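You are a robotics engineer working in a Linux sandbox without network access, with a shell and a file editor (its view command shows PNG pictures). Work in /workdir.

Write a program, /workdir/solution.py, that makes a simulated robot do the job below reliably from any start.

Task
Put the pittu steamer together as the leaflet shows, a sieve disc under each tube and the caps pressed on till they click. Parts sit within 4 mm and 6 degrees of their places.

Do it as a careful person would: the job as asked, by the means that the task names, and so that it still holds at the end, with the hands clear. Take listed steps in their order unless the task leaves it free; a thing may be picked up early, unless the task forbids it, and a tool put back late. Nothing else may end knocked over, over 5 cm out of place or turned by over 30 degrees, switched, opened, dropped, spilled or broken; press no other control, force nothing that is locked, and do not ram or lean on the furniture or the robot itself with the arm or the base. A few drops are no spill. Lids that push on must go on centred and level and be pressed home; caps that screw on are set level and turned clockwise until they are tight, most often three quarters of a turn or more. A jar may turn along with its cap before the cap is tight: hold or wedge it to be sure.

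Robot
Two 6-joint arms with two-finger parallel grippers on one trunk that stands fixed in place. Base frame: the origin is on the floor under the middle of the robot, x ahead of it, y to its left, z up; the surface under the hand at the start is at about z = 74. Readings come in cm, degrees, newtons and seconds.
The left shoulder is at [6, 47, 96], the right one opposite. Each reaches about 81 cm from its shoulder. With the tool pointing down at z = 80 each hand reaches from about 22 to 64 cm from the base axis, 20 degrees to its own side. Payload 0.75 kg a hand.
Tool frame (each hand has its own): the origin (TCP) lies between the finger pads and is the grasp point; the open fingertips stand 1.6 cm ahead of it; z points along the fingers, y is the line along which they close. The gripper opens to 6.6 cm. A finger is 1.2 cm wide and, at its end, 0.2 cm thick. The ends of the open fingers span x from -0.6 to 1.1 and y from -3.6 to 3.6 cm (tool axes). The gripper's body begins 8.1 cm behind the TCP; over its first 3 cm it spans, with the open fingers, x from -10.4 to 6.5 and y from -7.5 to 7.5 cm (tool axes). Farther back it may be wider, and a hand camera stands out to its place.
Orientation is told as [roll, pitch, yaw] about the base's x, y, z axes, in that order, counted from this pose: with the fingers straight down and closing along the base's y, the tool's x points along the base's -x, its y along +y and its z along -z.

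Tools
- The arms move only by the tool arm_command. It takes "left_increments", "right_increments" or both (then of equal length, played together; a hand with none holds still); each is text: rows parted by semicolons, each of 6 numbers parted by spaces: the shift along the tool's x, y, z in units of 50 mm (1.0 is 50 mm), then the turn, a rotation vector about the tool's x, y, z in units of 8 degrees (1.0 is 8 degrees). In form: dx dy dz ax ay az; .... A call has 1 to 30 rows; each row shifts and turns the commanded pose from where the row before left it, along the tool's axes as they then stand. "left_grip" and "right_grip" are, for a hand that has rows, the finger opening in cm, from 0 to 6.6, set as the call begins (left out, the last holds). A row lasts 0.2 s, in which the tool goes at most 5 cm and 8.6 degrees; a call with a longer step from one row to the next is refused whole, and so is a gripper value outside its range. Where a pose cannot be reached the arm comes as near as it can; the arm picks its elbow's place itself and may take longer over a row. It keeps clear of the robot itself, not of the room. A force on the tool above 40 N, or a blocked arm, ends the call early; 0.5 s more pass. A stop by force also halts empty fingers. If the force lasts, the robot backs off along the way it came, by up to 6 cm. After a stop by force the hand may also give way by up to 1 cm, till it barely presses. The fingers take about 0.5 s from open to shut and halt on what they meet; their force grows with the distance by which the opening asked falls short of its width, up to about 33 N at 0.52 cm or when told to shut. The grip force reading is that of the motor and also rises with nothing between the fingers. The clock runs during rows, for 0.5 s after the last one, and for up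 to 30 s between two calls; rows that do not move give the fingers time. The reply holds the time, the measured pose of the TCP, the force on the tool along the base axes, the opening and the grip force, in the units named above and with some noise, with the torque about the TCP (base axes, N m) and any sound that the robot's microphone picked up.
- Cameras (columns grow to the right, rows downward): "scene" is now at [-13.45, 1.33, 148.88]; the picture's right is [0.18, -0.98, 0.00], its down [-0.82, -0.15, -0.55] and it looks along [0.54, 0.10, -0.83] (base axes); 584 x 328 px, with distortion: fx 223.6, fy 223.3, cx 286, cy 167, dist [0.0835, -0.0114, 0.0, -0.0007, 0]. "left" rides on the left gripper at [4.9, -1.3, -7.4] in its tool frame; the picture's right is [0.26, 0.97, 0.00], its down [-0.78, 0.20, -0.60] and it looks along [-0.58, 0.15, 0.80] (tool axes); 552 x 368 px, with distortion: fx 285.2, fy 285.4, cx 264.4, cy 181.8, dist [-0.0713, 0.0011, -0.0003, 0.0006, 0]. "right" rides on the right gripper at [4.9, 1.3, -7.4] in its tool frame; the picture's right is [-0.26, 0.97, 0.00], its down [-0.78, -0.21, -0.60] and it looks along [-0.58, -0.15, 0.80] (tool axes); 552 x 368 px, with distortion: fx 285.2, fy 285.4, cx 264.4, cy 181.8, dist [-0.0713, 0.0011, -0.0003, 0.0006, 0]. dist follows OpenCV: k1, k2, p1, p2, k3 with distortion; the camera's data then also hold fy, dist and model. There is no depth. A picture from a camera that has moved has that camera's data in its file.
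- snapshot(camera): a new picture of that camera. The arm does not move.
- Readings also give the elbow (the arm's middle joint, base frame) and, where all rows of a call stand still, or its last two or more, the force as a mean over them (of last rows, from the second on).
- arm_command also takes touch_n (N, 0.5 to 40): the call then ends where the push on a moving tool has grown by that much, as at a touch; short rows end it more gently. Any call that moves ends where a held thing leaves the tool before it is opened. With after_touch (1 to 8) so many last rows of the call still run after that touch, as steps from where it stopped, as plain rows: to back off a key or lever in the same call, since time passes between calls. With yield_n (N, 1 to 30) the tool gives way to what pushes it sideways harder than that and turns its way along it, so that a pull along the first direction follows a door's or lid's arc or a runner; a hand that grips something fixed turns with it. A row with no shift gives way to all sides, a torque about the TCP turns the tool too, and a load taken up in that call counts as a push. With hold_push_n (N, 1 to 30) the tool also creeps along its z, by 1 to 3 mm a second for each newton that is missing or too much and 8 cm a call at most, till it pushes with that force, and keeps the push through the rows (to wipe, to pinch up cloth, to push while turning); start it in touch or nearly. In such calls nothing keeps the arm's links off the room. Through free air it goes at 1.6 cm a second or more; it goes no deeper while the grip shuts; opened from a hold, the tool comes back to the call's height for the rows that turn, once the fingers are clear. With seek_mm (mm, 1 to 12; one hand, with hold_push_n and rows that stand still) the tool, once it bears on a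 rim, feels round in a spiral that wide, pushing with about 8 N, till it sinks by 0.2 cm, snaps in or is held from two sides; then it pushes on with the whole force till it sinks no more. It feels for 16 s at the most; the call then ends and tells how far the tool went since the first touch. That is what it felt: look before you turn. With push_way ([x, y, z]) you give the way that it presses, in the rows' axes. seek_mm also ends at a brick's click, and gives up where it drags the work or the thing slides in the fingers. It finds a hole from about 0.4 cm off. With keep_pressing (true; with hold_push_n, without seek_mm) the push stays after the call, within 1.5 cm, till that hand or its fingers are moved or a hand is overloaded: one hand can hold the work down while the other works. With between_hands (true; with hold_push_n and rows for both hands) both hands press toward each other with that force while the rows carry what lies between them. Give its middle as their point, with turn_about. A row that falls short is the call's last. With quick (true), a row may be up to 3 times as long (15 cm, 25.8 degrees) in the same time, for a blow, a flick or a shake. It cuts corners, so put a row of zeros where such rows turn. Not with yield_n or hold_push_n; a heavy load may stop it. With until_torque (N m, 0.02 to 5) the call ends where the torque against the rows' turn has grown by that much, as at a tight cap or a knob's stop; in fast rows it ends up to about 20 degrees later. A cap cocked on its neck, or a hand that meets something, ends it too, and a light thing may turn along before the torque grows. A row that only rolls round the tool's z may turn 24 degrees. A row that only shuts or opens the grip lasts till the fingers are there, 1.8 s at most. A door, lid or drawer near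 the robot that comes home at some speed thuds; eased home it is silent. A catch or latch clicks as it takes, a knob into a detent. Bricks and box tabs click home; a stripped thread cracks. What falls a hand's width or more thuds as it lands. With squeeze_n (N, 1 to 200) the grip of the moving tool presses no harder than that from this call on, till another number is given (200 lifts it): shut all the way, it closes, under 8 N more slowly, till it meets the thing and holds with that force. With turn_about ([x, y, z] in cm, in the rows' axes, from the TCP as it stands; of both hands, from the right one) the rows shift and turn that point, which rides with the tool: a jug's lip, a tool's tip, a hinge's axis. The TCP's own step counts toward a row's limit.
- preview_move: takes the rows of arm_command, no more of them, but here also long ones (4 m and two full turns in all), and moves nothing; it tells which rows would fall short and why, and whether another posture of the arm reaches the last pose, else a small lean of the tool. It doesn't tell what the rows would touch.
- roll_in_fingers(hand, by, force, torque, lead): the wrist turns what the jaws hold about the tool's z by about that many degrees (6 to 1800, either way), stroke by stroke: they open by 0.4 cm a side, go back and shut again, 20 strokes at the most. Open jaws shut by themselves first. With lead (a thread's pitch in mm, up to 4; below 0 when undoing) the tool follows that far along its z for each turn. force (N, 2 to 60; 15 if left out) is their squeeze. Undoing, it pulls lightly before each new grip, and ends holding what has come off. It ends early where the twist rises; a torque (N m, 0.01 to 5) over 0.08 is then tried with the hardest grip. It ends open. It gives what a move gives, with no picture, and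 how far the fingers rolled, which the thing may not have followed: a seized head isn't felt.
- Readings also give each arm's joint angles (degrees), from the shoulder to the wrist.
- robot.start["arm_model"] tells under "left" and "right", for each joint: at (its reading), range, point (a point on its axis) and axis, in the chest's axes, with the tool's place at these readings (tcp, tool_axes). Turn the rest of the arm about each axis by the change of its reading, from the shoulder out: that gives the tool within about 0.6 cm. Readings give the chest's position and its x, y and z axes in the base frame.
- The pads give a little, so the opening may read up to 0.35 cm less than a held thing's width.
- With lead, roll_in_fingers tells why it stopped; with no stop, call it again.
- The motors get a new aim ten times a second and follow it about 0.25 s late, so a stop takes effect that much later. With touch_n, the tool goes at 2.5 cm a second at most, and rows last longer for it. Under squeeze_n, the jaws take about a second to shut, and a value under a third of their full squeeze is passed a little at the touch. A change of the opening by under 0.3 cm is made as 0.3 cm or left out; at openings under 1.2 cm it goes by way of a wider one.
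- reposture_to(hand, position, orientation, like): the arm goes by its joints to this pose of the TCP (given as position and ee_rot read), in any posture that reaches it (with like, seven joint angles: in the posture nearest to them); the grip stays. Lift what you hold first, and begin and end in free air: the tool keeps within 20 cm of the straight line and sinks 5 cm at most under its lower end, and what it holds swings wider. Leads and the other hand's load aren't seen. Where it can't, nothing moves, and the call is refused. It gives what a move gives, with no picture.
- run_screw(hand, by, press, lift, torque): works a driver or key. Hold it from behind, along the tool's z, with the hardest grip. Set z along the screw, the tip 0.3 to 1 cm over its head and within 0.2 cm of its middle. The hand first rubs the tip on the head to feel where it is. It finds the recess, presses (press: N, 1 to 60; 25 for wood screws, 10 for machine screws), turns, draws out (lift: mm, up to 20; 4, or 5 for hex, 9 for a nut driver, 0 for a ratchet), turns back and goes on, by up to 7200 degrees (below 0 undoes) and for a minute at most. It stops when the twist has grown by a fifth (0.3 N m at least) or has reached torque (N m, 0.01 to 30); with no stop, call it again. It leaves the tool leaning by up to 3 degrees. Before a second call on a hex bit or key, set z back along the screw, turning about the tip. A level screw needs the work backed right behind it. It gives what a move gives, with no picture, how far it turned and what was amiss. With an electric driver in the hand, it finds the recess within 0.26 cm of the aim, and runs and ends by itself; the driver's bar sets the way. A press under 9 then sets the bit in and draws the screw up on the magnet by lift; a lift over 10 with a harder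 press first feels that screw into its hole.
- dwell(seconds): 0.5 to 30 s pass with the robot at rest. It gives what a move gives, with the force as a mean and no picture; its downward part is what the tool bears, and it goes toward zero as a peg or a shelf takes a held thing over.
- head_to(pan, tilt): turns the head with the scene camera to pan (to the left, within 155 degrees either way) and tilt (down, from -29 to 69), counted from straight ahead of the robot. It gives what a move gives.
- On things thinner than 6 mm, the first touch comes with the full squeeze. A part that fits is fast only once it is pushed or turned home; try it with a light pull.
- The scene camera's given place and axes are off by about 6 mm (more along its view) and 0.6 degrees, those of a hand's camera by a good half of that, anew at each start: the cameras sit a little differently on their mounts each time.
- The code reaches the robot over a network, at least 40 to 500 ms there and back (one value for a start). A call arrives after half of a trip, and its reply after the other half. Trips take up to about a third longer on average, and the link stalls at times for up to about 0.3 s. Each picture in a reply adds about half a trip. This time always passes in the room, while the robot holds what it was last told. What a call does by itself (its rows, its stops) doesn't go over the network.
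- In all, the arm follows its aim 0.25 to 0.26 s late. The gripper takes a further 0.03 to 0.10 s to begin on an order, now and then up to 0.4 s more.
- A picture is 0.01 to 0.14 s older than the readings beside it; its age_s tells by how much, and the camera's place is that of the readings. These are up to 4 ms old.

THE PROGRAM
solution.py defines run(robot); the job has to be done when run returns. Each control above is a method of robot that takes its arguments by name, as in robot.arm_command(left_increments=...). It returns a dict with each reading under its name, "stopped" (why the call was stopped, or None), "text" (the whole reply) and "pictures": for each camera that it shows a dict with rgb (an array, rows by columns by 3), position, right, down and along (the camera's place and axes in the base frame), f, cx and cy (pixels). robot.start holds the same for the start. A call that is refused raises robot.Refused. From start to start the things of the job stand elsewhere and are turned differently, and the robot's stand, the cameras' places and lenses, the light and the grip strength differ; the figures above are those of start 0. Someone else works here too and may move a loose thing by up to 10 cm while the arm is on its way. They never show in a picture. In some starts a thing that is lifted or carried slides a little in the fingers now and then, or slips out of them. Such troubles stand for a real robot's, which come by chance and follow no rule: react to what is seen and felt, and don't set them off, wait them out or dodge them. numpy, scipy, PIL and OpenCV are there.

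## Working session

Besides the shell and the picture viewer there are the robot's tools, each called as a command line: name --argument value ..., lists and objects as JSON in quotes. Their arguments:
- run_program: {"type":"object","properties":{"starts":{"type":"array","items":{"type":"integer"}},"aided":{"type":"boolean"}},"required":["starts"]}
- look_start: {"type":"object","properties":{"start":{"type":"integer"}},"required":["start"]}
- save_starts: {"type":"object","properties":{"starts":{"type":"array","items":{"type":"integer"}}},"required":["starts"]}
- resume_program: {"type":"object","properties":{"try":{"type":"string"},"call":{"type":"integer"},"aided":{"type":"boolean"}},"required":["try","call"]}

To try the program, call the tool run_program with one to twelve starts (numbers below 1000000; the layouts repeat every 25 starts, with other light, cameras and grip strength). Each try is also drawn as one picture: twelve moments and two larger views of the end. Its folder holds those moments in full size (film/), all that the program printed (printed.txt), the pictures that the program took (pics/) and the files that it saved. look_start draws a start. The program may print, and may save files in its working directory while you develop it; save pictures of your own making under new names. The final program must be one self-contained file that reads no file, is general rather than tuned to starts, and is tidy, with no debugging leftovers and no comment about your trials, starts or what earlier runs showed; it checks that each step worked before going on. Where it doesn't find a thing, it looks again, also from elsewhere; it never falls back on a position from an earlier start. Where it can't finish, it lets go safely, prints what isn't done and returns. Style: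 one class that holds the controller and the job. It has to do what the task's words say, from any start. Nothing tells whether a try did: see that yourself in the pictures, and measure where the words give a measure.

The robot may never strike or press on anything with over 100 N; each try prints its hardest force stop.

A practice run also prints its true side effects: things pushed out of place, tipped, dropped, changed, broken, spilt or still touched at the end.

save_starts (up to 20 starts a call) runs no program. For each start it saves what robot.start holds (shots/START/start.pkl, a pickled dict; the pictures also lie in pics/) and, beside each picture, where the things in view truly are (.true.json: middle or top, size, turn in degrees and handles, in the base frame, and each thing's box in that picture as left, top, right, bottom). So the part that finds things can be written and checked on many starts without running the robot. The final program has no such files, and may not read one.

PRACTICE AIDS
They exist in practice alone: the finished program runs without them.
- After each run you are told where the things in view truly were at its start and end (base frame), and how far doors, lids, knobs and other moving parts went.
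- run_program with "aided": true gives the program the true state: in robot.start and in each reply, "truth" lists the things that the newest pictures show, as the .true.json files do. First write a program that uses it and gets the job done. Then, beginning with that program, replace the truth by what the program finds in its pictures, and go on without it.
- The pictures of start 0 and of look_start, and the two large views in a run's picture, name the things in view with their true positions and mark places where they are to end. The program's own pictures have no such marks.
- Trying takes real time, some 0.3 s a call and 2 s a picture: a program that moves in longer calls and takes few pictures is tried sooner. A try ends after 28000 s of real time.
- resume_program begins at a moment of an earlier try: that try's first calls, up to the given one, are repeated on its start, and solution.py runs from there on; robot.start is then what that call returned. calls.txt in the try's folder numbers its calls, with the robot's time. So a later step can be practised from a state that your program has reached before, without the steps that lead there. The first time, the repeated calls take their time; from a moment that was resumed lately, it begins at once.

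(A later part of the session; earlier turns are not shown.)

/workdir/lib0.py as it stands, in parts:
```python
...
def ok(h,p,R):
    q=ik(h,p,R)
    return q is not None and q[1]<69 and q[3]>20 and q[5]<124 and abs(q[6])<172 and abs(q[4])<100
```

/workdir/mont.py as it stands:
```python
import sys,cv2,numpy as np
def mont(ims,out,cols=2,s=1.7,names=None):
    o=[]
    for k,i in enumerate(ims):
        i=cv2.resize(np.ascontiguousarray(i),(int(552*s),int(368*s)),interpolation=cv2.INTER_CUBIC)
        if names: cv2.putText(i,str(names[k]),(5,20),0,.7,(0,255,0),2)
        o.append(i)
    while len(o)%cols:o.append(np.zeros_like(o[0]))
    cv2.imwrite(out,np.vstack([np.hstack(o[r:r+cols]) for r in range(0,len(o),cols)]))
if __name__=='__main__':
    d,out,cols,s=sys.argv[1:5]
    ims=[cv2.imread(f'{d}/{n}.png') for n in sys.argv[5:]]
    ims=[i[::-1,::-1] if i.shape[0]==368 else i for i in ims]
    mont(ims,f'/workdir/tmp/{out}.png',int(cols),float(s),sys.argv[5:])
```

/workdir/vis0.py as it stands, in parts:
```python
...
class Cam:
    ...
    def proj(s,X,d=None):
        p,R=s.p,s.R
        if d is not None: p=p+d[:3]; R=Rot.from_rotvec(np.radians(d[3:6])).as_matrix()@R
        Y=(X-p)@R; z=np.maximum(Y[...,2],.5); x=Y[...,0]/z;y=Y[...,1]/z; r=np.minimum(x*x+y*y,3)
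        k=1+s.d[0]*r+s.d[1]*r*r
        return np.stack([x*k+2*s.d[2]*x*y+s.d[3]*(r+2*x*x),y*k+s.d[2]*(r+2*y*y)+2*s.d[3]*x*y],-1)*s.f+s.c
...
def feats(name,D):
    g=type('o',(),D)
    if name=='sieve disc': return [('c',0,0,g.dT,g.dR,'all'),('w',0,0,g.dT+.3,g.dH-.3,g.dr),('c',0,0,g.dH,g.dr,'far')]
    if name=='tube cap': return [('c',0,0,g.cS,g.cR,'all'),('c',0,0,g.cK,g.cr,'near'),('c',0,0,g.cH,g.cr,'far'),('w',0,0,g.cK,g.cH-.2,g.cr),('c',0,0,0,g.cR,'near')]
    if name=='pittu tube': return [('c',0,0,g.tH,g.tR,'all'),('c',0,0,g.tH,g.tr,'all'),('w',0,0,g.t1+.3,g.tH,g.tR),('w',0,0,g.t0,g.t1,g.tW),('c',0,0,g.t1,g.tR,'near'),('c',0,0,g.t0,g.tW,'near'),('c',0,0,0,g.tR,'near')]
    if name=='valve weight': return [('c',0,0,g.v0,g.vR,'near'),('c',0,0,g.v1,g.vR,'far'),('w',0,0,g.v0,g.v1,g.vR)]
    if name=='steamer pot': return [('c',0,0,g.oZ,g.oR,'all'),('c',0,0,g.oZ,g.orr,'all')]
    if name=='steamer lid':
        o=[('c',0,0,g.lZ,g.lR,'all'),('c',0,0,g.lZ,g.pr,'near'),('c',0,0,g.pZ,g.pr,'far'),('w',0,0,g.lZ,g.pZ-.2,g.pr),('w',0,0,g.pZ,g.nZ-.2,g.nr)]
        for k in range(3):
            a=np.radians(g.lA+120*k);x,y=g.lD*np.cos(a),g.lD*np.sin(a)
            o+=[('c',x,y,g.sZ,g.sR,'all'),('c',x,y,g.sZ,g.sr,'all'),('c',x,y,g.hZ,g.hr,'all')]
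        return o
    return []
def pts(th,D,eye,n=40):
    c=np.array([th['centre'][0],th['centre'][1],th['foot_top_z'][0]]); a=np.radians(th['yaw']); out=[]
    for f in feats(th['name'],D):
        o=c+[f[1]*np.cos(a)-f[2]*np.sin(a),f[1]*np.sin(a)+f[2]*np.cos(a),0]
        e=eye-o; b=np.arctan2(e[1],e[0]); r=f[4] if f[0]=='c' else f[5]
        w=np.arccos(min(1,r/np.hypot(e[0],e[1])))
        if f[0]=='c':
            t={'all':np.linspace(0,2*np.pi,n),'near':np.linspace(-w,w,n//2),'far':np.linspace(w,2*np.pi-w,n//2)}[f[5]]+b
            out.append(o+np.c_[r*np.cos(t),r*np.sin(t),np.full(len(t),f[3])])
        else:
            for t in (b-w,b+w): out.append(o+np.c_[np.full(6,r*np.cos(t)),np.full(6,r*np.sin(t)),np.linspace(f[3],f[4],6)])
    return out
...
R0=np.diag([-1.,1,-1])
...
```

View /workdir/tmp/v.png

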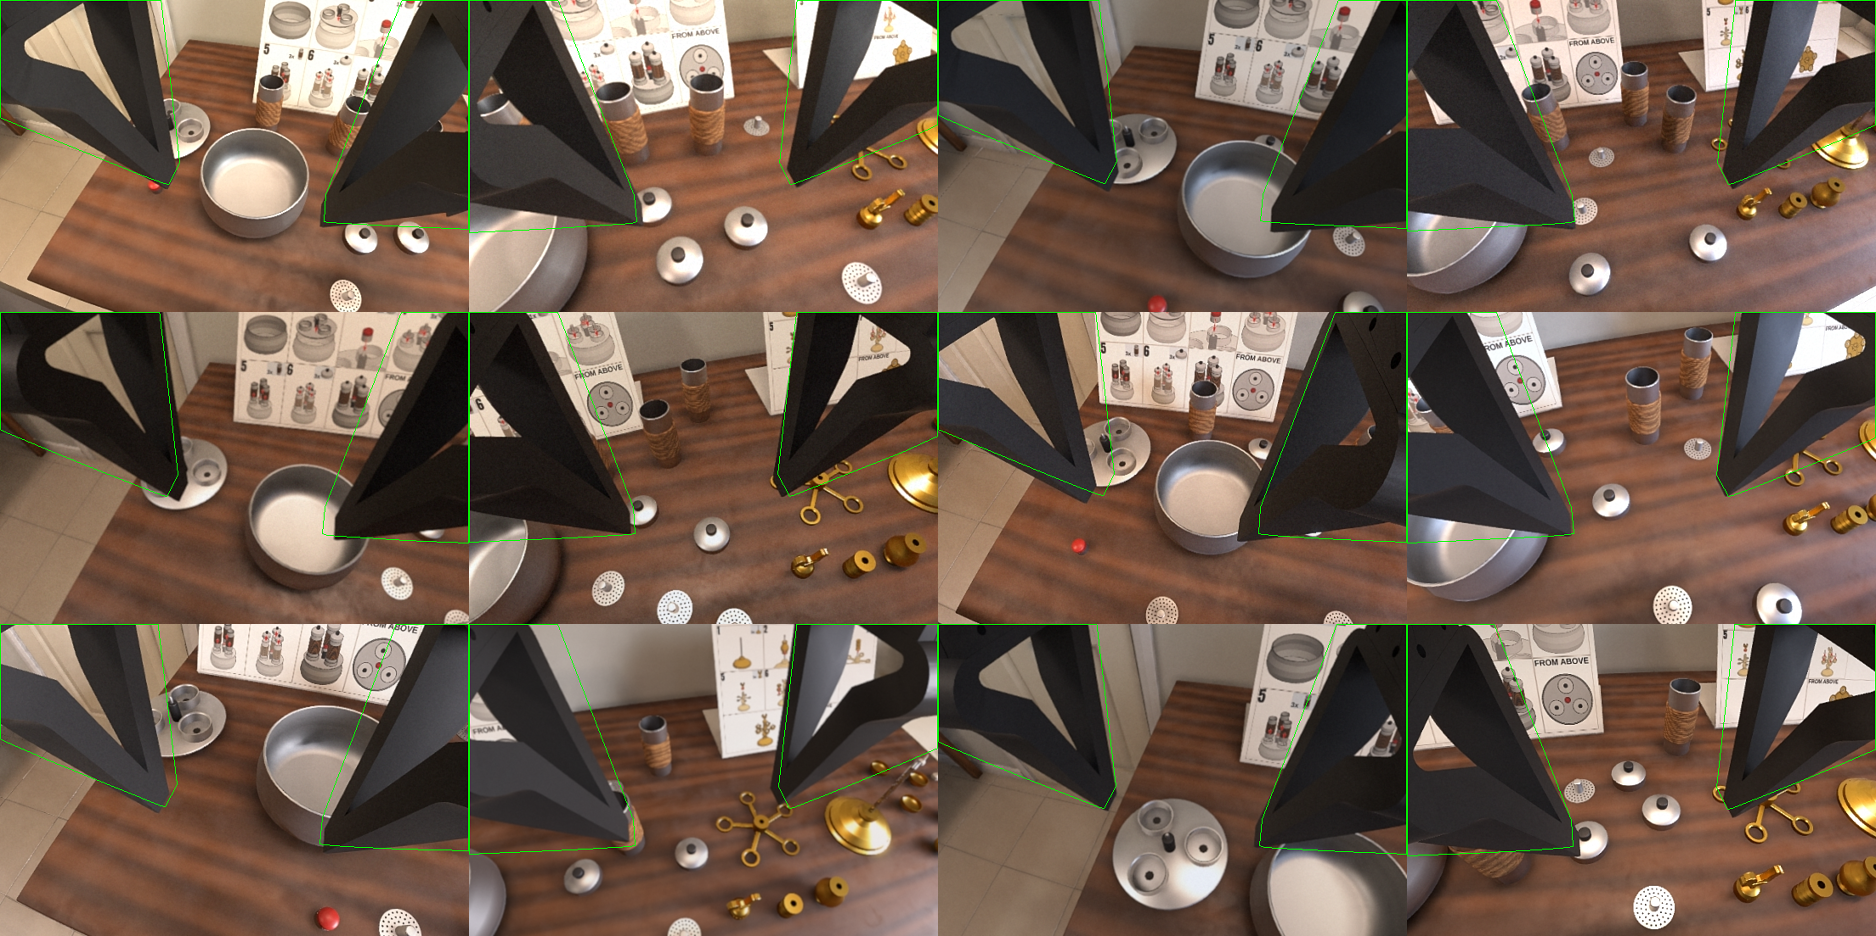

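```bash
cd /workdir; cat > tmp/fing.py <<'E'
import sys;sys.path.insert(0,'/workdir')
from vis0 import *
from mont import mont
from scipy.optimize import least_squares
def mount(h):
    g=1 if h=='left' else -1
    a=np.array([-.5765,.1525*g,.8027]); r=np.array([.2557*g,.9668,0]); a/=np.linalg.norm(a); r-=a*(a@r); r/=np.linalg.norm(r)
    return np.array([4.85,-1.27*g,-7.42]),np.c_[r,np.cross(a,r),a]
def lines(G,w):
    P=[];N=[]
    for s in (-1,1):
        a=np.array([-G[0],0,1.6]);b=np.array([G[0],0,1.6]);c=np.array([G[0]+G[5],G[6],1.6])
        t=np.linspace(.3,4,16)[:,None]
        segs=[(a+t*[-G[1],G[2],-1],[-1,-.5,0]),(a+np.linspace(.2,.8,8)[:,None]*(b-a),[0,-1,.5]),(c+t*.8*[G[3],G[4],-1],[1,.3,.5])]
        for p,n in segs:
            P.append((p+[0,w/2,0])*[1,s,1]); N.append(np.tile(np.array(n)*[1,s,1.],(len(p),1)))
    return P,N
def tn(c,G,w,d):
    P,N=lines(G,w); U=[];M=[]
    for p,n in zip(P,N):
        u=c.proj(p,d); t=np.gradient(u,axis=0); m=np.c_[t[:,1],-t[:,0]]/np.linalg.norm(t,axis=1)[:,None]
        U.append(u);M.append(m)
    for k in (0,3):
        mid=(U[k][5]+U[k+2][5])/2
        for j in range(k,k+3):
            if np.sum((U[j]-mid)*M[j])<0: M[j]=-M[j]
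    return np.vstack(U),np.vstack(M)
def meas(g,u,n,W):
    o=np.arange(-W-1,W+1.01,.5); X=u[:,None]+o[None,:,None]*n[:,None]
    v=map_coordinates(g,[X[...,1],X[...,0]],order=1,mode='nearest'); e=v[:,4:]-v[:,:-4]; o=o[2:-2]
    k=np.clip(e.argmax(1),1,len(o)-2); i=np.arange(len(u)); a,b,c=e[i,k-1],e[i,k],e[i,k+1]
    return u+n*(o[k]+.5*np.clip(.5*(a-c)/np.minimum(a-2*b+c,-1e-9),-1,1))[:,None],b
G=np.array([.6,.2,.05,.4,.38,0,.2])
C=[]
for s in range(40):
  st=pickle.load(open(f'/workdir/shots/{s}/start.pkl','rb'))
  for h in ('left','right'):
    c=Cam(st['pictures'][h]); c.p,c.R=mount(h); c.w=st[h+'_width']; c.h=h
    c.g=cv2.GaussianBlur(c.rgb.max(2).astype(np.float32),(0,0),.7); c.g=np.log(c.g+30)
    c.dd=np.zeros(6); C.append(c)
print(set((tuple(c.f),tuple(c.c)) for c in C))
for it,W in enumerate([30,20,12,8,5,3,3,2,2]):
    for c in C:
        u,n=tn(c,G,c.w,c.dd); c.m,q=meas(c.g,u,n,W); c.n=n; c.q=np.clip(q/.25,0,1)
        def f(d): return np.r_[((tn(c,G,c.w,d)[0]-c.m)*n).sum(1)*c.q,d[:3]/.3,d[3:]/.25]
        c.dd=least_squares(f,c.dd,loss='soft_l1',f_scale=max(.5,W/6)).x
    if it>=1:
        for rep in range(1):
            Js=[];rs=[]
            for c in C:
                def f(x): return np.r_[((tn(c,G+x[6:],c.w,c.dd+x[:6])[0]-c.m)*c.n).sum(1)*c.q,(c.dd+x[:6])/([.3]*3+[.25]*3)]
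                r=f(np.zeros(13)); J=np.array([(f(e*1e-4)-r)/1e-4 for e in np.eye(13)]).T
                w=1/np.sqrt(1+(r/max(.5,W/6))**2); w[-6:]=1; J*=w[:,None]; r=r*w
                Pm=np.eye(len(r))-J[:,:6]@np.linalg.pinv(J[:,:6]); Js.append(Pm@J[:,6:]); rs.append(Pm@r)
            G=G-np.linalg.lstsq(np.vstack(Js+[np.eye(7)*30]),np.concatenate(rs+[np.zeros(7)]),rcond=None)[0]
    print(W,G.round(3),np.median(np.concatenate([abs(((tn(c,G,c.w,c.dd)[0]-c.m)*c.n).sum(1)) for c in C])))
for h in ('left','right'):
    A=np.array([c.dd for c in C if c.h==h]); print(h,A.mean(0).round(2),A.std(0).round(2),abs(A).max(0).round(2))
print(C[0].dd,C[1].dd)
o=[]
for c in C[:8]:
    im=cv2.resize(np.ascontiguousarray(c.rgb[...,::-1]),None,fx=2,fy=2)
    for u in tn(c,G,c.w,c.dd)[0]: cv2.circle(im,tuple(np.int32(u*2+1)),2,(0,255,0),-1)
    o.append(im[::-1,::-1])
mont(o,'/workdir/tmp/v.png',4,.85)
E
python3 tmp/fing.py
```

```text
{((np.float64(285.2), np.float64(285.4)), (np.float64(264.4), np.float64(181.8)))}
30 [0.6  0.2  0.05 0.4  0.38 0.   0.2 ] 2.1224054190584205
20 [0.455 0.324 0.077 0.207 0.367 0.044 0.188] 5.554814326530253
12 [0.41  0.342 0.093 0.171 0.381 0.176 0.287] 1.4222871276941265
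8 [0.354 0.347 0.094 0.207 0.41  0.248 0.268] 1.4592390046371508
5 [0.322 0.35  0.095 0.207 0.418 0.314 0.257] 0.6438697685797988
3 [0.294 0.351 0.095 0.206 0.417 0.373 0.247] 0.5094221608470033
3 [0.269 0.351 0.095 0.206 0.418 0.423 0.24 ] 0.4697979021266484
2 [0.249 0.351 0.095 0.206 0.419 0.466 0.234] 0.4129268379494932
2 [0.231 0.351 0.095 0.206 0.419 0.502 0.23 ] 0.3610609774472044
left [-0.12  0.04  0.02 -0.05  0.01  0.01] [0.32 0.27 0.29 0.12 0.15 0.23] [0.89 0.83 0.58 0.34 0.47 0.66]
right [-0.1  -0.03  0.13 -0.11 -0.01 -0.13] [0.25 0.23 0.34 0.26 0.19 0.93] [0.66 0.7  0.82 1.25 0.82 5.65]
[ 0.0297875   0.01046643 -0.26817866  0.01090552 -0.00781145  0.02378333] [-0.04865755  0.29891037 -0.11493701  0.02277419 -0.02178096  0.16406741]
```

View /workdir/tmp/v.png

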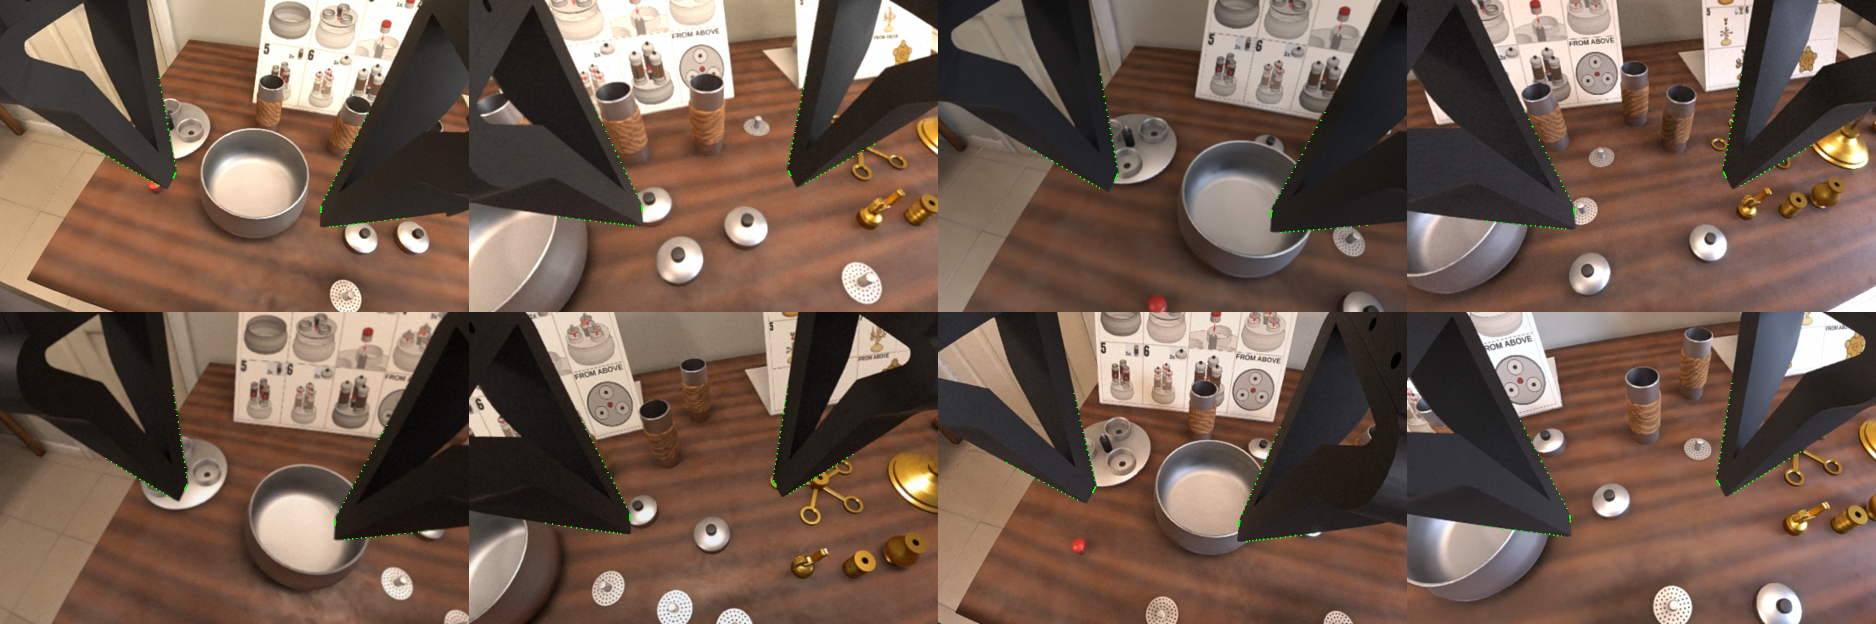

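```bash
cd /workdir; python3 - <<'E'
s=open('tmp/fing.py').read()
s=s.replace("a=np.array([-G[0],0,1.6]);b=np.array([G[0],0,1.6]);c=np.array([G[0]+G[5],G[6],1.6])","a=np.array([G[0],0,G[7]]);b=np.array([G[5],0,G[7]]);c=np.array([G[5],G[6],G[7]])")
s=s.replace("G=np.array([.6,.2,.05,.4,.38,0,.2])","G=np.array([-.2,.351,.095,.206,.42,.75,.22,1.6])")
s=s.replace("13","14").replace("np.eye(7)*30","np.eye(8)*3").replace("np.zeros(7)","np.zeros(8)").replace("[30,20,12,8,5,3,3,2,2]","[40,30,20,12,8,5,3,3,2,2,2,2]").replace("if it>=1","if it>=5")
s=s.replace("d[3:]/.25]","d[3:]/.1]").replace("[.25]*3","[.1]*3")
s+="\nprint(np.array([np.mean(abs(((tn(c,G,c.w,c.dd)[0]-c.m)*c.n).sum(1))) for c in C]).round(2))\nc=C[0];print(((tn(c,G,c.w,c.dd)[0]-c.m)*c.n).sum(1).round(1))"
open('tmp/fing.py','w').write(s)
E
python3 tmp/fing.py
```

```text
{((np.float64(285.2), np.float64(285.4)), (np.float64(264.4), np.float64(181.8)))}
40 [-0.2    0.351  0.095  0.206  0.42   0.75   0.22   1.6  ] 0.5086751283755497
30 [-0.2    0.351  0.095  0.206  0.42   0.75   0.22   1.6  ] 0.3365878608513533
20 [-0.2    0.351  0.095  0.206  0.42   0.75   0.22   1.6  ] 0.2744602989076531
12 [-0.2    0.351  0.095  0.206  0.42   0.75   0.22   1.6  ] 0.2263251840599903
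8 [-0.2    0.351  0.095  0.206  0.42   0.75   0.22   1.6  ] 0.20113073761276
5 [-0.143  0.351  0.095  0.203  0.427  0.82   0.235  1.52 ] 1.2391786678683712
3 [-0.143  0.351  0.095  0.202  0.432  0.825  0.228  1.516] 0.1482050529952351
3 [-0.143  0.351  0.095  0.201  0.433  0.826  0.227  1.516] 0.13888241054890985
2 [-0.143  0.351  0.095  0.201  0.433  0.826  0.226  1.516] 0.13625989375953712
2 [-0.143  0.352  0.095  0.201  0.433  0.826  0.226  1.516] 0.13514327819348884
2 [-0.143  0.352  0.095  0.201  0.433  0.826  0.226  1.516] 0.13542185832961412
2 [-0.143  0.352  0.095  0.201  0.433  0.826  0.226  1.516] 0.13547055268354513
left [-0.01  0.04 -0.06 -0.03  0.01  0.04] [0.33 0.27 0.29 0.08 0.03 0.21] [0.79 0.8  0.66 0.3  0.1  0.68]
right [ 0.01  0.01  0.06 -0.04 -0.01  0.03] [0.25 0.2  0.31 0.12 0.03 0.25] [0.61 0.32 0.7  0.52 0.09 1.24]
[ 0.13503774  0.01015613 -0.34931556 -0.00051975  0.00487358  0.02306698] [ 0.05834235  0.28170913 -0.18883257 -0.00800688 -0.00415359  0.07248031]
[0.19 0.2  0.24 0.19 0.22 0.14 0.15 0.21 0.11 0.37 0.16 0.2  0.2  0.42
 0.16 0.11 0.26 0.29 0.17 0.22 0.22 0.16 0.21 0.58 0.29 0.18 0.21 0.42
 0.15 0.18 0.19 0.18 0.18 0.18 0.28 0.16 0.16 0.15 0.16 0.16 0.17 0.29
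 0.26 0.24 0.29 0.29 0.21 0.25 0.14 0.18 0.19 0.22 0.17 0.16 0.15 0.2
 0.23 0.34 0.13 0.3  0.27 0.21 0.18 0.27 0.15 0.14 0.17 0.19 0.23 0.17
 0.13 0.25 0.13 0.16 0.21 0.28 0.24 0.25 0.15 0.2 ]
[-0.2 -0.1 -0.  -0.  -0.1 -0.1  0.1  0.2 -0.1 -0.3  0.1  0.3  0.3  0.3
  0.   0.4 -0.1 -0.3 -0.  -0.  -0.1 -0.1 -0.1  0.2 -0.1  0.1 -0.1 -0.1
 -0.6  0.1  0.4  0.1  0.   0.3 -0.1  0.   0.1  0.2  0.2  0.1  0.1  0.
  0.2  0.1  0.   0.1  0.2  2.   2.  -0.4  0.1  0.1 -0.3 -0.1 -0.1  0.2
  0.1 -0.1 -0.1 -0.1 -0.1 -0.1 -0.  -0.   0.2  0.4  0.4 -0.   0.1 -0.
  0.  -0.1 -0.2 -0.1 -0.2 -0.1 -0.1 -0.  -0.  -0.1]
```

```bash
cd /workdir; cat > vis1.py <<'E'
from vis0 import Cam,rpy,R0
import numpy as np, cv2, pickle
from scipy.spatial.transform import Rotation as Rot
from scipy.ndimage import map_coordinates
from scipy.optimize import least_squares
def mount(h):
    g=1 if h=='left' else -1
    a=np.array([-.5765,.1525*g,.8027]); r=np.array([.2557*g,.9668,0]); a/=np.linalg.norm(a); r-=a*(a@r); r/=np.linalg.norm(r)
    return np.array([4.85,-1.27*g,-7.42]),np.c_[r,np.cross(a,r),a]
def flines(w):
    P=[]
    for s in (-1,1):
        a=np.array([-.143,0,1.516]);b=np.array([.826,0,1.516]);c=np.array([.826,.226,1.516]); t=np.linspace(.3,4,16)[:,None]
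        for p in (a+t*[-.352,.095,-1],a+np.linspace(.2,.8,8)[:,None]*(b-a),c+t*.8*[.201,.433,-1]): P.append((p+[0,w/2,0])*[1,s,1])
    return P
def ftn(c,w,d):
    U=[c.proj(p,d) for p in flines(w)];M=[]
    for u in U:
        t=np.gradient(u,axis=0); M.append(np.c_[t[:,1],-t[:,0]]/np.linalg.norm(t,axis=1)[:,None])
    for k in (0,3):
        mid=(U[k][5]+U[k+2][5])/2
        for j in range(k,k+3):
            if np.sum((U[j]-mid)*M[j])<0: M[j]=-M[j]
    return np.vstack(U),np.vstack(M)
def meas(g,u,n,W,sg=None,ch=None,near=0):
    o=np.arange(-W-1.5,W+1.51,.5); X=u[:,None]+o[None,:,None]*n[:,None]
    if ch is None: v=map_coordinates(g,[X[...,1],X[...,0]],order=1,mode='nearest')
    else: v=map_coordinates(g,[np.repeat(ch[:,None],len(o),1),X[...,1],X[...,0]],order=1,mode='nearest')
    e=v[:,4:]-v[:,:-4]; o=o[2:-2]
    if sg is not None: e=np.where(sg[:,None]==0,abs(e),-sg[:,None]*e)
    pk=np.zeros_like(e); pk[:,1:-1]=np.where((e[:,1:-1]>=e[:,2:])&(e[:,1:-1]>e[:,:-2]),e[:,1:-1],0)
    k=np.clip((np.sqrt(np.maximum(pk,0))*np.exp(-near*(o/W)**2)).argmax(1),1,len(o)-2); i=np.arange(len(u)); a,b,c=e[i,k-1],e[i,k],e[i,k+1]
    return u+n*(o[k]+.5*np.clip(.5*(a-c)/np.minimum(a-2*b+c,-1e-9),-1,1))[:,None],np.maximum(pk[i,k],0)
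def calib(pic,h,w):
    c=Cam(pic); c.p,c.R=mount(h); g=np.log(cv2.GaussianBlur(c.rgb.max(2).astype(np.float32),(0,0),.7)+30); d=np.zeros(6)
    for W in [40,30,20,12,8,5,3,2,2]:
        u,n=ftn(c,w,d); m,q=meas(g,u,n,W); q=np.clip(q/.25,0,1)
        d=least_squares(lambda d:np.r_[((ftn(c,w,d)[0]-m)*n).sum(1)*q,d[:3]/.3,d[3:]/.1],d,loss='soft_l1',f_scale=max(.5,W/6)).x
    return c.p+d[:3],Rot.from_rotvec(np.radians(d[3:])).as_matrix()@c.R
def fmask(pic,mt,w,grow=4):
    c=Cam(pic); c.p,c.R=mt; m=np.zeros(c.rgb.shape[:2],np.uint8)
    for s in (-1,1):
        P=np.array([(x,s*(w/2+y),1.55-t) for t in np.linspace(0,7,12) for x in (-.15-.352*t,.83+.21*t) for y in (.09*t,.23+.44*min(t,5.5))])
        cv2.fillConvexPoly(m,cv2.convexHull(np.int32(np.clip(c.proj(P),-2000,2000))),1)
    return cv2.dilate(m,cv2.getStructuringElement(cv2.MORPH_ELLIPSE,(2*grow+1,)*2))
def chans(rgb):
    f=cv2.GaussianBlur(rgb.astype(np.float32),(0,0),.7); R,G,B=f[...,0],f[...,1],f[...,2]
    return np.array([np.sqrt((G+2*B)/3)/8,(R-B)/(R+B+30)*2,(R-G)/(R+G+30)*2])
D=dict(dR=2.35,dT=.15,dr=.5,dH=2.4,dq=.15, cR=2.7,cS=1.4,cr=.7,cK=2.2,cH=3.4,cq=.25,cB=2.7, tR=2.4,tr=2.2,tH=12.5,tW=2.62,t0=2.8,t1=9.7,tV=2.5,tX=2.6,
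 vR=1.1,v0=1.4,v1=2.3,vq=.4, lR=8.8,lZ=1.0,lD=5.3,sR=2.8,sr=2.55,sZ=2.9,hr=.6,hZ=1.0,pr=.8,pZ=4.7,pq=.2,p0=1.,nr=.28,nZ=6.,oR=8.5,orr=8.3,oZ=8.8,lA=-20.)
def model(name,D):
    g=type('o',(),D)
    # ring: (tag,cx,cy,z,r,round,arc,sign,chan) wall: (tag,cx,cy,(z0,z1),r,0,'wall',sign,chan)
    if name=='sieve disc':
        return [('d.out',0,0,g.dT,g.dR,0,'all',1,0),('d.stem',0,0,(g.dT+.2,g.dH-.3),g.dr,0,'wall',0,0),('d.top',0,0,g.dH,g.dr,g.dq,'far',0,0)],[(0,0,0,g.dH,g.dr,0)]
    if name=='tube cap':
        return [('c.edge',0,0,g.cS,g.cR,0,'all',1,0),('c.kfoot',0,0,g.cK,g.cr,0,'near',-1,0),('c.ktop',0,0,g.cH,g.cr,g.cq,'far',-1,0),('c.kside',0,0,(g.cK,g.cH-.25),g.cr,0,'wall',-1,0),('c.foot',0,0,0,g.cB,0,'near',0,0),('c.side',0,0,(.1,g.cS-.1),g.cB,0,'wall',0,0)],[(0,0,0,g.cS,g.cR,0),(0,0,0,g.cS+.4,2.,0),(0,0,0,g.cS+.7,1.2,0),(0,0,0,g.cH-.1,g.cr,0)]
    if name=='pittu tube':
        return [('t.out',0,0,g.tH,g.tR,0,'all',1,0),('t.in',0,0,g.tH,g.tr,0,'all',-1,0),('t.side',0,0,(g.t1+.4,g.tH-.2),g.tR,0,'wall',0,0),('t.rope',0,0,(g.t0+.2,g.t1-.2),g.tW,0,'wall',1,1),('t.rtop',0,0,g.t1,g.tV,0,'near',-1,1),('t.rbot',0,0,g.t0,g.tX,0,'near',1,1),('t.foot',0,0,0,g.tR,0,'near',0,0),('t.low',0,0,(.2,g.t0-.4),g.tR,0,'wall',0,0)],[(0,0,0,g.tH,g.tR,g.tr),(0,0,g.t0+.1,g.t1-.15,g.tW,g.tr)]
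    if name=='valve weight':
        return [('v.low',0,0,g.v0,g.vR,0,'near',1,2),('v.top',0,0,g.v1,g.vR,g.vq,'far',1,2),('v.side',0,0,(g.v0,g.v1-g.vq),g.vR,0,'wall',1,2)],[(0,0,0,2.1,g.vR,0)]
    if name=='steamer pot':
        return [('o.out',0,0,g.oZ,g.oR,0,'all',1,0),('o.in',0,0,g.oZ,g.orr,0,'all',-1,0)],[(0,0,0,g.oZ,g.oR,g.orr),(0,0,1,7,9.2,g.orr)]
    if name=='steamer lid':
        o=[('l.out',0,0,g.lZ,g.lR,0,'all',1,0),('l.pfoot',0,0,g.p0,g.pr,0,'near',-1,0),('l.ptop',0,0,g.pZ,g.pr,g.pq,'far',-1,0),('l.pside',0,0,(g.p0,g.pZ-.2),g.pr,0,'wall',-1,0),('l.pin',0,0,(g.pZ+.1,g.nZ-.3),g.nr,0,'wall',0,0),('l.ptip',0,0,g.nZ,g.nr,g.nr*.9,'far',0,0)]
        S=[(0,0,0,g.pZ-.1,g.pr,0),(0,0,0,g.nZ-.1,g.nr,0)]
        for k in range(3):
            a=np.radians(g.lA+120*k);x,y=g.lD*np.cos(a),g.lD*np.sin(a)
            o+=[('l.sout',x,y,g.sZ,g.sR,0,'all',1,0),('l.sin',x,y,g.sZ,g.sr,0,'all',-1,0),('l.hole',x,y,g.hZ,g.hr,0,'all',-1,0),('l.sfoot',x,y,g.p0,g.sR,0,'near',0,0)]
            S.append((x,y,0,g.sZ,g.sR,g.sr))
        return o,S
    return [],[]
def blocked(P,eye,S,eps=.06):
    out=np.zeros(len(P),bool); V=eye-P; vz=np.where(abs(V[:,2])<1e-6,1e-6,V[:,2]); vv=np.maximum((V[:,:2]**2).sum(1),1e-9)
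    for x,y,z0,z1,ro,ri in S:
        a,b=(z0+eps-P[:,2])/vz,(z1-eps-P[:,2])/vz; t0=np.clip(np.minimum(a,b),0,1); t1=np.clip(np.maximum(a,b),0,1)
        Q=P[:,:2]-[x,y]; tm=np.clip(-(Q*V[:,:2]).sum(1)/vv,t0,t1)
        d=lambda t:np.hypot(*(Q+t[:,None]*V[:,:2]).T)
        out|=(t1>t0)&(d(tm)<ro-eps)&(np.maximum(d(t0),d(t1))>(ri+eps if ri else -1))
    return out
def world(things,D,eye,cnt=None,step=4.):
    Ps=[];Ns=[];Ts=[];tags=[];sg=[];ch=[];SS=[];cn=[];own=[];k=0
    for it,th in enumerate(things):
        F,S=model(th['name'],D); c=np.array([th['centre'][0],th['centre'][1],th['foot_top_z'][0]]); a=np.radians(th['yaw']); ca,sa=np.cos(a),np.sin(a)
        SS+=[(c[0]+x*ca-y*sa,c[1]+x*sa+y*ca,c[2]+z0,c[2]+z1,ro,ri) for x,y,z0,z1,ro,ri in S]
        for tag,x,y,z,r,q,arc,s,h in F:
            o=c+[x*ca-y*sa,x*sa+y*ca,0]; e=eye-o; b=np.arctan2(e[1],e[0]); w=np.arccos(min(1,r/np.hypot(e[0],e[1]))); px=285/np.linalg.norm(e)
            if arc=='wall':
                n=cnt[k] if cnt else int(np.clip((z[1]-z[0])*px/step*np.hypot(e[0],e[1])/np.linalg.norm(e),1,12)); t=np.repeat([b-w,b+w],n); zz=np.tile(z[0]+(z[1]-z[0])*(np.arange(n)+.5)/n,2)
                N=np.c_[np.cos(t),np.sin(t),0*t]; P=o+r*N+np.outer(zz,[0,0,1]); T=np.tile([0,0,1.],(len(t),1))
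            else:
                lo,hi={'all':(0,2*np.pi),'near':(-w,w),'far':(w,2*np.pi-w)}[arc]
                n=cnt[k] if cnt else int(np.clip((hi-lo)*r*px/step,3,90)); t=b+lo+(hi-lo)*(np.arange(n)+.5)/n
                N=np.c_[np.cos(t),np.sin(t),0*t]; T=np.c_[-np.sin(t),np.cos(t),0*t]; P=o+(r-q)*N+[0,0,z-q]
                if arc!='all':
                    M=np.cross(T,eye-P); M/=np.linalg.norm(M,axis=1)[:,None]; M*=np.sign((M*(N+[0,0,1 if arc=='far' else -1])).sum(1))[:,None]; N=M; P=P+q*M
            k+=1;cn.append(n);Ps.append(P);Ns.append(N);Ts.append(T);tags+=[tag]*len(P);sg+=[s]*len(P);ch+=[h]*len(P);own+=[it]*len(P)
    return dict(P=np.vstack(Ps),N=np.vstack(Ns),T=np.vstack(Ts),tag=np.array(tags),sg=np.array(sg),ch=np.array(ch),S=SS,cnt=cn,own=np.array(own))
def view(c,Wd,d):
    P=Wd['P']; u=c.proj(P,d); t=c.proj(P+.01*Wd['T'],d)-u; n=np.c_[t[:,1],-t[:,0]]/np.maximum(np.linalg.norm(t,axis=1),1e-9)[:,None]
    n*=np.sign(((c.proj(P+.01*Wd['N'],d)-u)*n).sum(1))[:,None]
    H,W=c.rgb.shape[:2]; ok=(u[:,0]>3)&(u[:,0]<W-4)&(u[:,1]>3)&(u[:,1]<H-4)&((P-c.p)@c.R[:,2]>3)
    ok[ok]&=c.mask[np.int32(u[ok,1]),np.int32(u[ok,0])]==0
    ok[ok]&=~blocked(P[ok],c.p+d[:3],Wd['S'])
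    return u,n,ok
def mkcam(e,mt):
    h=e['cam']; c=Cam(e['pic']); p0,R_0=mount(h); tR=c.R@R_0.T; tp=c.p-tR@p0
    c.tp,c.tR=tp,tR; c.p=tp+tR@mt[0]; c.R=tR@mt[1]; c.mask=fmask(e['pic'],mt,e['read'][h+'_width']); c.g=chans(c.rgb)
    c.things=[t for t in e['snap']['truth'] if model(t['name'],D)[0]]; c.name=e['name']; c.h=h; c.q=np.array(e['read'][h+'_joint angles']); c.e=e
    return c
def coarse(c,D,centre=None):
    Wd=world(c.things,D,c.p,step=7); u,n,ok=view(c,Wd,np.zeros(6))
    vis=~blocked(Wd['P'],c.p,Wd['S'])&(abs(u-[276,184])<[330,240]).all(1)&(Wd['sg']!=0)&((Wd['P']-c.p)@c.R[:,2]>3)
    P,n,sg,ch=Wd['P'][vis],n[vis],Wd['sg'][vis],Wd['ch'][vis]
    if len(P)<10: return np.zeros(6)
    gs=np.array([cv2.GaussianBlur(g,(0,0),1.5) for g in c.g]); gy,gx=np.gradient(gs,axis=(1,2)); m=np.hypot(gx,gy)+.02; keep=c.mask==0
    gx=np.array([cv2.GaussianBlur(g,(0,0),1.5) for g in gx/m*keep]); gy=np.array([cv2.GaussianBlur(g,(0,0),1.5) for g in gy/m*keep])
    for g in (gx,gy): g[:,0]=g[:,-1]=0; g[:,:,0]=g[:,:,-1]=0
    rng=np.random.default_rng(0); wrist=c.tp-20*c.tR[:,2]
    def mk(x):
        Rr=Rot.from_rotvec(np.radians(x[3:])).as_matrix(); return np.r_[wrist+Rr@(c.p-wrist)+x[:3]-c.p,x[3:]]
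    def sc(x):
        u=np.int32(np.clip(c.proj(P,mk(x))+.5,0,[551,367])); return -(sg*(gx[ch,u[:,1],u[:,0]]*n[:,0]+gy[ch,u[:,1],u[:,0]]*n[:,1])).sum()
    s0=np.array([.4,.4,.4,2.5,2.5,2.5]); X=rng.normal(size=(2500,6))*s0
    for it in range(7):
        S=np.array([sc(x) for x in X]); b=X[np.argsort(-S)[:20]]
        X=np.vstack([b,np.repeat(b,20,0)+rng.normal(size=(400,6))*s0*.35*.75**it])
    return mk(X[0])
def associate(c,D,W):
    c.Wd=Wd=world(c.things,D,c.p+c.dd[:3]); u,n,ok=view(c,Wd,c.dd)
    c.ok=ok; c.n=n[ok]; c.m,q=meas(c.g,u[ok],c.n,W,Wd['sg'][ok],Wd['ch'][ok],near=1.); c.w=np.clip((q-.03)/.12,0,1)*np.where(Wd['sg'][ok]==0,.5,1)
def resid(c,D,d,P=None):
    if P is None: P=world(c.things,D,c.p+c.dd[:3],c.Wd['cnt'])['P']
    return ((c.proj(P[c.ok],d)-c.m)*c.n).sum(1)
def refine(c,D,Ws):
    for W in Ws:
        associate(c,D,W)
        c.dd=least_squares(lambda d:np.r_[resid(c,D,d,c.Wd['P'])*c.w,d[:3]/2,d[3:]/4],c.dd,loss='cauchy',f_scale=max(.5,W/4)).x
def draw(c,s=3):
    im=cv2.resize(np.ascontiguousarray(c.rgb[...,::-1]),None,fx=s,fy=s,interpolation=cv2.INTER_CUBIC)
    u=c.proj(c.Wd['P'][c.ok],c.dd); r=abs(((u-c.m)*c.n).sum(1))
    for p,e,w in zip(u,r,c.w): cv2.circle(im,tuple(np.int32((p+.5)*s)),2,(0,255,0) if e<1 and w>0 else (255,0,255),-1)
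    return im[::-1,::-1]
def load(run,start):
    L=pickle.load(open(f'/workdir/runs/{run}/log.pkl','rb')); st=pickle.load(open(f'/workdir/shots/{start}/start.pkl','rb'))
    mt={h:calib(st['pictures'][h],h,st[h+'_width']) for h in ('left','right')}
    return [mkcam(e,mt[e['cam']]) for e in L if e['cam']!='scene']
def bundle(C,D,keys,W):
    Js=[];rs=[]
    for c in C:
        P=c.Wd['P']; r=resid(c,D,c.dd,P); r=resid(c,D,c.dd); 
        Jc=np.array([(resid(c,D,c.dd+e*1e-4,P)-resid(c,D,c.dd,P))/1e-4 for e in np.eye(6)]).T
        Jd=np.array([(resid(c,{**D,k:D[k]+1e-4},c.dd)-r)/1e-4 for k in keys]).T
        w=c.w/np.sqrt(1+(r/max(.4,W/4))**2); Jc=Jc*w[:,None]; Jd=Jd*w[:,None]; r=r*w
        Q=np.linalg.pinv(Jc); Js.append(Jd-Jc@(Q@Jd)); rs.append(r-Jc@(Q@r))
    x=np.linalg.lstsq(np.vstack(Js+[np.eye(len(keys))*2]),np.concatenate(rs+[np.zeros(len(keys))]),rcond=None)[0]
    for k,v in zip(keys,x): D[k]-=v
E
cat > tmp/a.py <<'E'
import sys;sys.path.insert(0,'/workdir')
from vis1 import *
from mont import mont
C=[c for c in load('005_start0',0) if c.name not in ('l1','l2','l3','hand1','hand2','hand3')]
for c in C:
    c.dd=coarse(c,D); refine(c,D,[8,6,4])
keys=[k for k in D if k not in ('cH','tH','oZ','nZ','dH')]
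for W in (6,5,4,3,3,2,2):
    for c in C: refine(c,D,[W])
    bundle(C,D,keys,W)
    print({k:round(float(v),2) for k,v in D.items()})
for c in C:
    refine(c,D,[2]); r=resid(c,D,c.dd); print(c.name,c.dd.round(2),len(r),np.mean((abs(r)<1)&(c.w>0)).round(2))
pickle.dump((C,D),open('/workdir/tmp/C.pkl','wb'))
N=['p0','cap3','tube1','lid2','val1','pot2']
mont([draw(c) for c in C if c.name in N],'/workdir/tmp/v.png',2,1.6)
E
time python3 tmp/a.py
```

```text
{'dR': 2.38, 'dT': 0.21, 'dr': 0.52, 'dH': 2.4, 'dq': -0.01, 'cR': 2.73, 'cS': 1.44, 'cr': 0.74, 'cK': 2.27, 'cH': 3.4, 'cq': 0.22, 'cB': 2.7, 'tR': 2.44, 'tr': 2.18, 'tH': 12.5, 'tW': 2.59, 't0': 3.05, 't1': 9.48, 'tV': 2.38, 'tX': 2.64, 'vR': 1.1, 'v0': 1.41, 'v1': 2.38, 'vq': 0.49, 'lR': 8.82, 'lZ': 1.08, 'lD': 5.23, 'sR': 2.81, 'sr': 2.55, 'sZ': 2.89, 'hr': 0.62, 'hZ': 1.07, 'pr': 0.85, 'pZ': 4.59, 'pq': -0.16, 'p0': 1.12, 'nr': 0.28, 'nZ': 6.0, 'oR': 8.5, 'orr': 8.2, 'oZ': 8.8, 'lA': -21.78}
{'dR': 2.39, 'dT': 0.22, 'dr': 0.55, 'dH': 2.4, 'dq': 0.0, 'cR': 2.73, 'cS': 1.45, 'cr': 0.75, 'cK': 2.29, 'cH': 3.4, 'cq': 0.22, 'cB': 2.7, 'tR': 2.44, 'tr': 2.18, 'tH': 12.5, 'tW': 2.58, 't0': 3.09, 't1': 9.43, 'tV': 2.37, 'tX': 2.64, 'vR': 1.1, 'v0': 1.42, 'v1': 2.39, 'vq': 0.51, 'lR': 8.82, 'lZ': 1.09, 'lD': 5.18, 'sR': 2.82, 'sr': 2.55, 'sZ': 2.89, 'hr': 0.63, 'hZ': 1.12, 'pr': 0.86, 'pZ': 4.58, 'pq': -0.18, 'p0': 1.18, 'nr': 0.28, 'nZ': 6.0, 'oR': 8.5, 'orr': 8.18, 'oZ': 8.8, 'lA': -23.57}
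{'dR': 2.39, 'dT': 0.22, 'dr': 0.56, 'dH': 2.4, 'dq': 0.04, 'cR': 2.73, 'cS': 1.45, 'cr': 0.75, 'cK': 2.29, 'cH': 3.4, 'cq': 0.21, 'cB': 2.71, 'tR': 2.45, 'tr': 2.18, 'tH': 12.5, 'tW': 2.58, 't0': 3.08, 't1': 9.41, 'tV': 2.37, 'tX': 2.63, 'vR': 1.11, 'v0': 1.42, 'v1': 2.38, 'vq': 0.49, 'lR': 8.82, 'lZ': 1.09, 'lD': 5.15, 'sR': 2.83, 'sr': 2.56, 'sZ': 2.89, 'hr': 0.63, 'hZ': 1.14, 'pr': 0.86, 'pZ': 4.58, 'pq': -0.15, 'p0': 1.19, 'nr': 0.29, 'nZ': 6.0, 'oR': 8.5, 'orr': 8.17, 'oZ': 8.8, 'lA': -25.17}
{'dR': 2.39, 'dT': 0.22, 'dr': 0.57, 'dH': 2.4, 'dq': 0.06, 'cR': 2.73, 'cS': 1.45, 'cr': 0.75, 'cK': 2.29, 'cH': 3.4, 'cq': 0.21, 'cB': 2.73, 'tR': 2.45, 'tr': 2.18, 'tH': 12.5, 'tW': 2.58, 't0': 3.07, 't1': 9.41, 'tV': 2.37, 'tX': 2.62, 'vR': 1.11, 'v0': 1.42, 'v1': 2.37, 'vq': 0.47, 'lR': 8.82, 'lZ': 1.08, 'lD': 5.14, 'sR': 2.83, 'sr': 2.57, 'sZ': 2.9, 'hr': 0.63, 'hZ': 1.15, 'pr': 0.86, 'pZ': 4.6, 'pq': -0.09, 'p0': 1.2, 'nr': 0.29, 'nZ': 6.0, 'oR': 8.49, 'orr': 8.17, 'oZ': 8.8, 'lA': -26.33}
{'dR': 2.39, 'dT': 0.22, 'dr': 0.58, 'dH': 2.4, 'dq': 0.08, 'cR': 2.73, 'cS': 1.44, 'cr': 0.75, 'cK': 2.29, 'cH': 3.4, 'cq': 0.21, 'cB': 2.74, 'tR': 2.45, 'tr': 2.18, 'tH': 12.5, 'tW': 2.57, 't0': 3.06, 't1': 9.42, 'tV': 2.37, 'tX': 2.61, 'vR': 1.11, 'v0': 1.42, 'v1': 2.39, 'vq': 0.51, 'lR': 8.82, 'lZ': 1.08, 'lD': 5.13, 'sR': 2.83, 'sr': 2.58, 'sZ': 2.91, 'hr': 0.63, 'hZ': 1.15, 'pr': 0.86, 'pZ': 4.58, 'pq': -0.1, 'p0': 1.19, 'nr': 0.29, 'nZ': 6.0, 'oR': 8.49, 'orr': 8.16, 'oZ': 8.8, 'lA': -27.59}
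{'dR': 2.39, 'dT': 0.21, 'dr': 0.59, 'dH': 2.4, 'dq': 0.1, 'cR': 2.73, 'cS': 1.44, 'cr': 0.75, 'cK': 2.29, 'cH': 3.4, 'cq': 0.22, 'cB': 2.74, 'tR': 2.45, 'tr': 2.18, 'tH': 12.5, 'tW': 2.58, 't0': 3.05, 't1': 9.41, 'tV': 2.37, 'tX': 2.61, 'vR': 1.11, 'v0': 1.42, 'v1': 2.39, 'vq': 0.53, 'lR': 8.81, 'lZ': 1.07, 'lD': 5.12, 'sR': 2.83, 'sr': 2.58, 'sZ': 2.92, 'hr': 0.63, 'hZ': 1.16, 'pr': 0.86, 'pZ': 4.57, 'pq': -0.11, 'p0': 1.19, 'nr': 0.29, 'nZ': 6.0, 'oR': 8.49, 'orr': 8.16, 'oZ': 8.8, 'lA': -28.51}
{'dR': 2.39, 'dT': 0.21, 'dr': 0.59, 'dH': 2.4, 'dq': 0.1, 'cR': 2.73, 'cS': 1.44, 'cr': 0.75, 'cK': 2.28, 'cH': 3.4, 'cq': 0.22, 'cB': 2.75, 'tR': 2.45, 'tr': 2.18, 'tH': 12.5, 'tW': 2.58, 't0': 3.04, 't1': 9.42, 'tV': 2.37, 'tX': 2.6, 'vR': 1.1, 'v0': 1.42, 'v1': 2.4, 'vq': 0.53, 'lR': 8.81, 'lZ': 1.07, 'lD': 5.11, 'sR': 2.82, 'sr': 2.58, 'sZ': 2.94, 'hr': 0.63, 'hZ': 1.18, 'pr': 0.86, 'pZ': 4.57, 'pq': -0.12, 'p0': 1.19, 'nr': 0.3, 'nZ': 6.0, 'oR': 8.49, 'orr': 8.16, 'oZ': 8.8, 'lA': -29.41}
p0 [-0.65  1.12 -0.43 -1.83 -4.71 -2.59] 271 0.76
cap1 [-0.69  1.18 -0.48 -1.34 -4.46 -0.78] 362 0.81
cap2 [-0.77  1.31 -0.3  -0.24 -3.63  0.05] 427 0.78
cap3 [-1.05  1.56 -0.1   1.6  -2.04  1.39] 530 0.7
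x1 [-0.65  1.14 -0.35 -0.46 -4.21 -0.7 ] 475 0.72
disc0 [-0.4   0.83 -0.3  -1.14 -4.12 -0.49] 340 0.78
disc1 [-0.54  0.96 -0.26 -0.53 -3.32  0.56] 325 0.83
disc2 [-1.09  1.41  0.04  1.87 -0.93  1.7 ] 444 0.78
disc3 [-0.46  0.85 -0.44 -2.33 -4.24  0.31] 189 0.88
tube0 [-0.42  1.06 -0.25 -1.73 -3.93 -1.77] 222 0.74
tube1 [-0.52  1.43 -0.24 -1.03 -3.46 -1.5 ] 235 0.7
tube2 [-0.71  1.28 -0.46 -1.87 -4.29 -2.75] 192 0.65
lid1 [-0.24  0.02 -0.09 -1.16 -1.5  -0.75] 367 0.82
lid2 [-0.24  0.02 -0.15 -1.09 -1.59 -0.71] 399 0.83
lid3 [-0.3  -0.05 -0.03 -0.41 -1.82 -0.45] 467 0.8
lid4 [-0.23  0.02 -0.13 -1.02 -1.6  -1.38] 579 0.72
val0 [-0.34  0.02 -0.16 -1.29 -1.53 -1.38] 408 0.77
val1 [-0.3   0.08 -0.13 -1.33 -1.42 -1.29] 385 0.71
val2 [-0.67 -0.06  0.17 -1.32  0.28 -1.82] 356 0.71
x2 [-0.36 -0.   -0.18 -1.32 -1.42 -1.5 ] 445 0.8
pot1 [-0.27  0.   -0.24 -1.74 -1.02 -1.87] 622 0.84
pot2 [-0.27 -0.04 -0.2  -1.35 -1.33 -1.58] 708 0.76
pot3 [-0.08  0.22 -0.13 -0.13 -2.2  -0.67] 536 0.62
real	0m52.154s
user	0m52.455s
sys	0m0.484s
```

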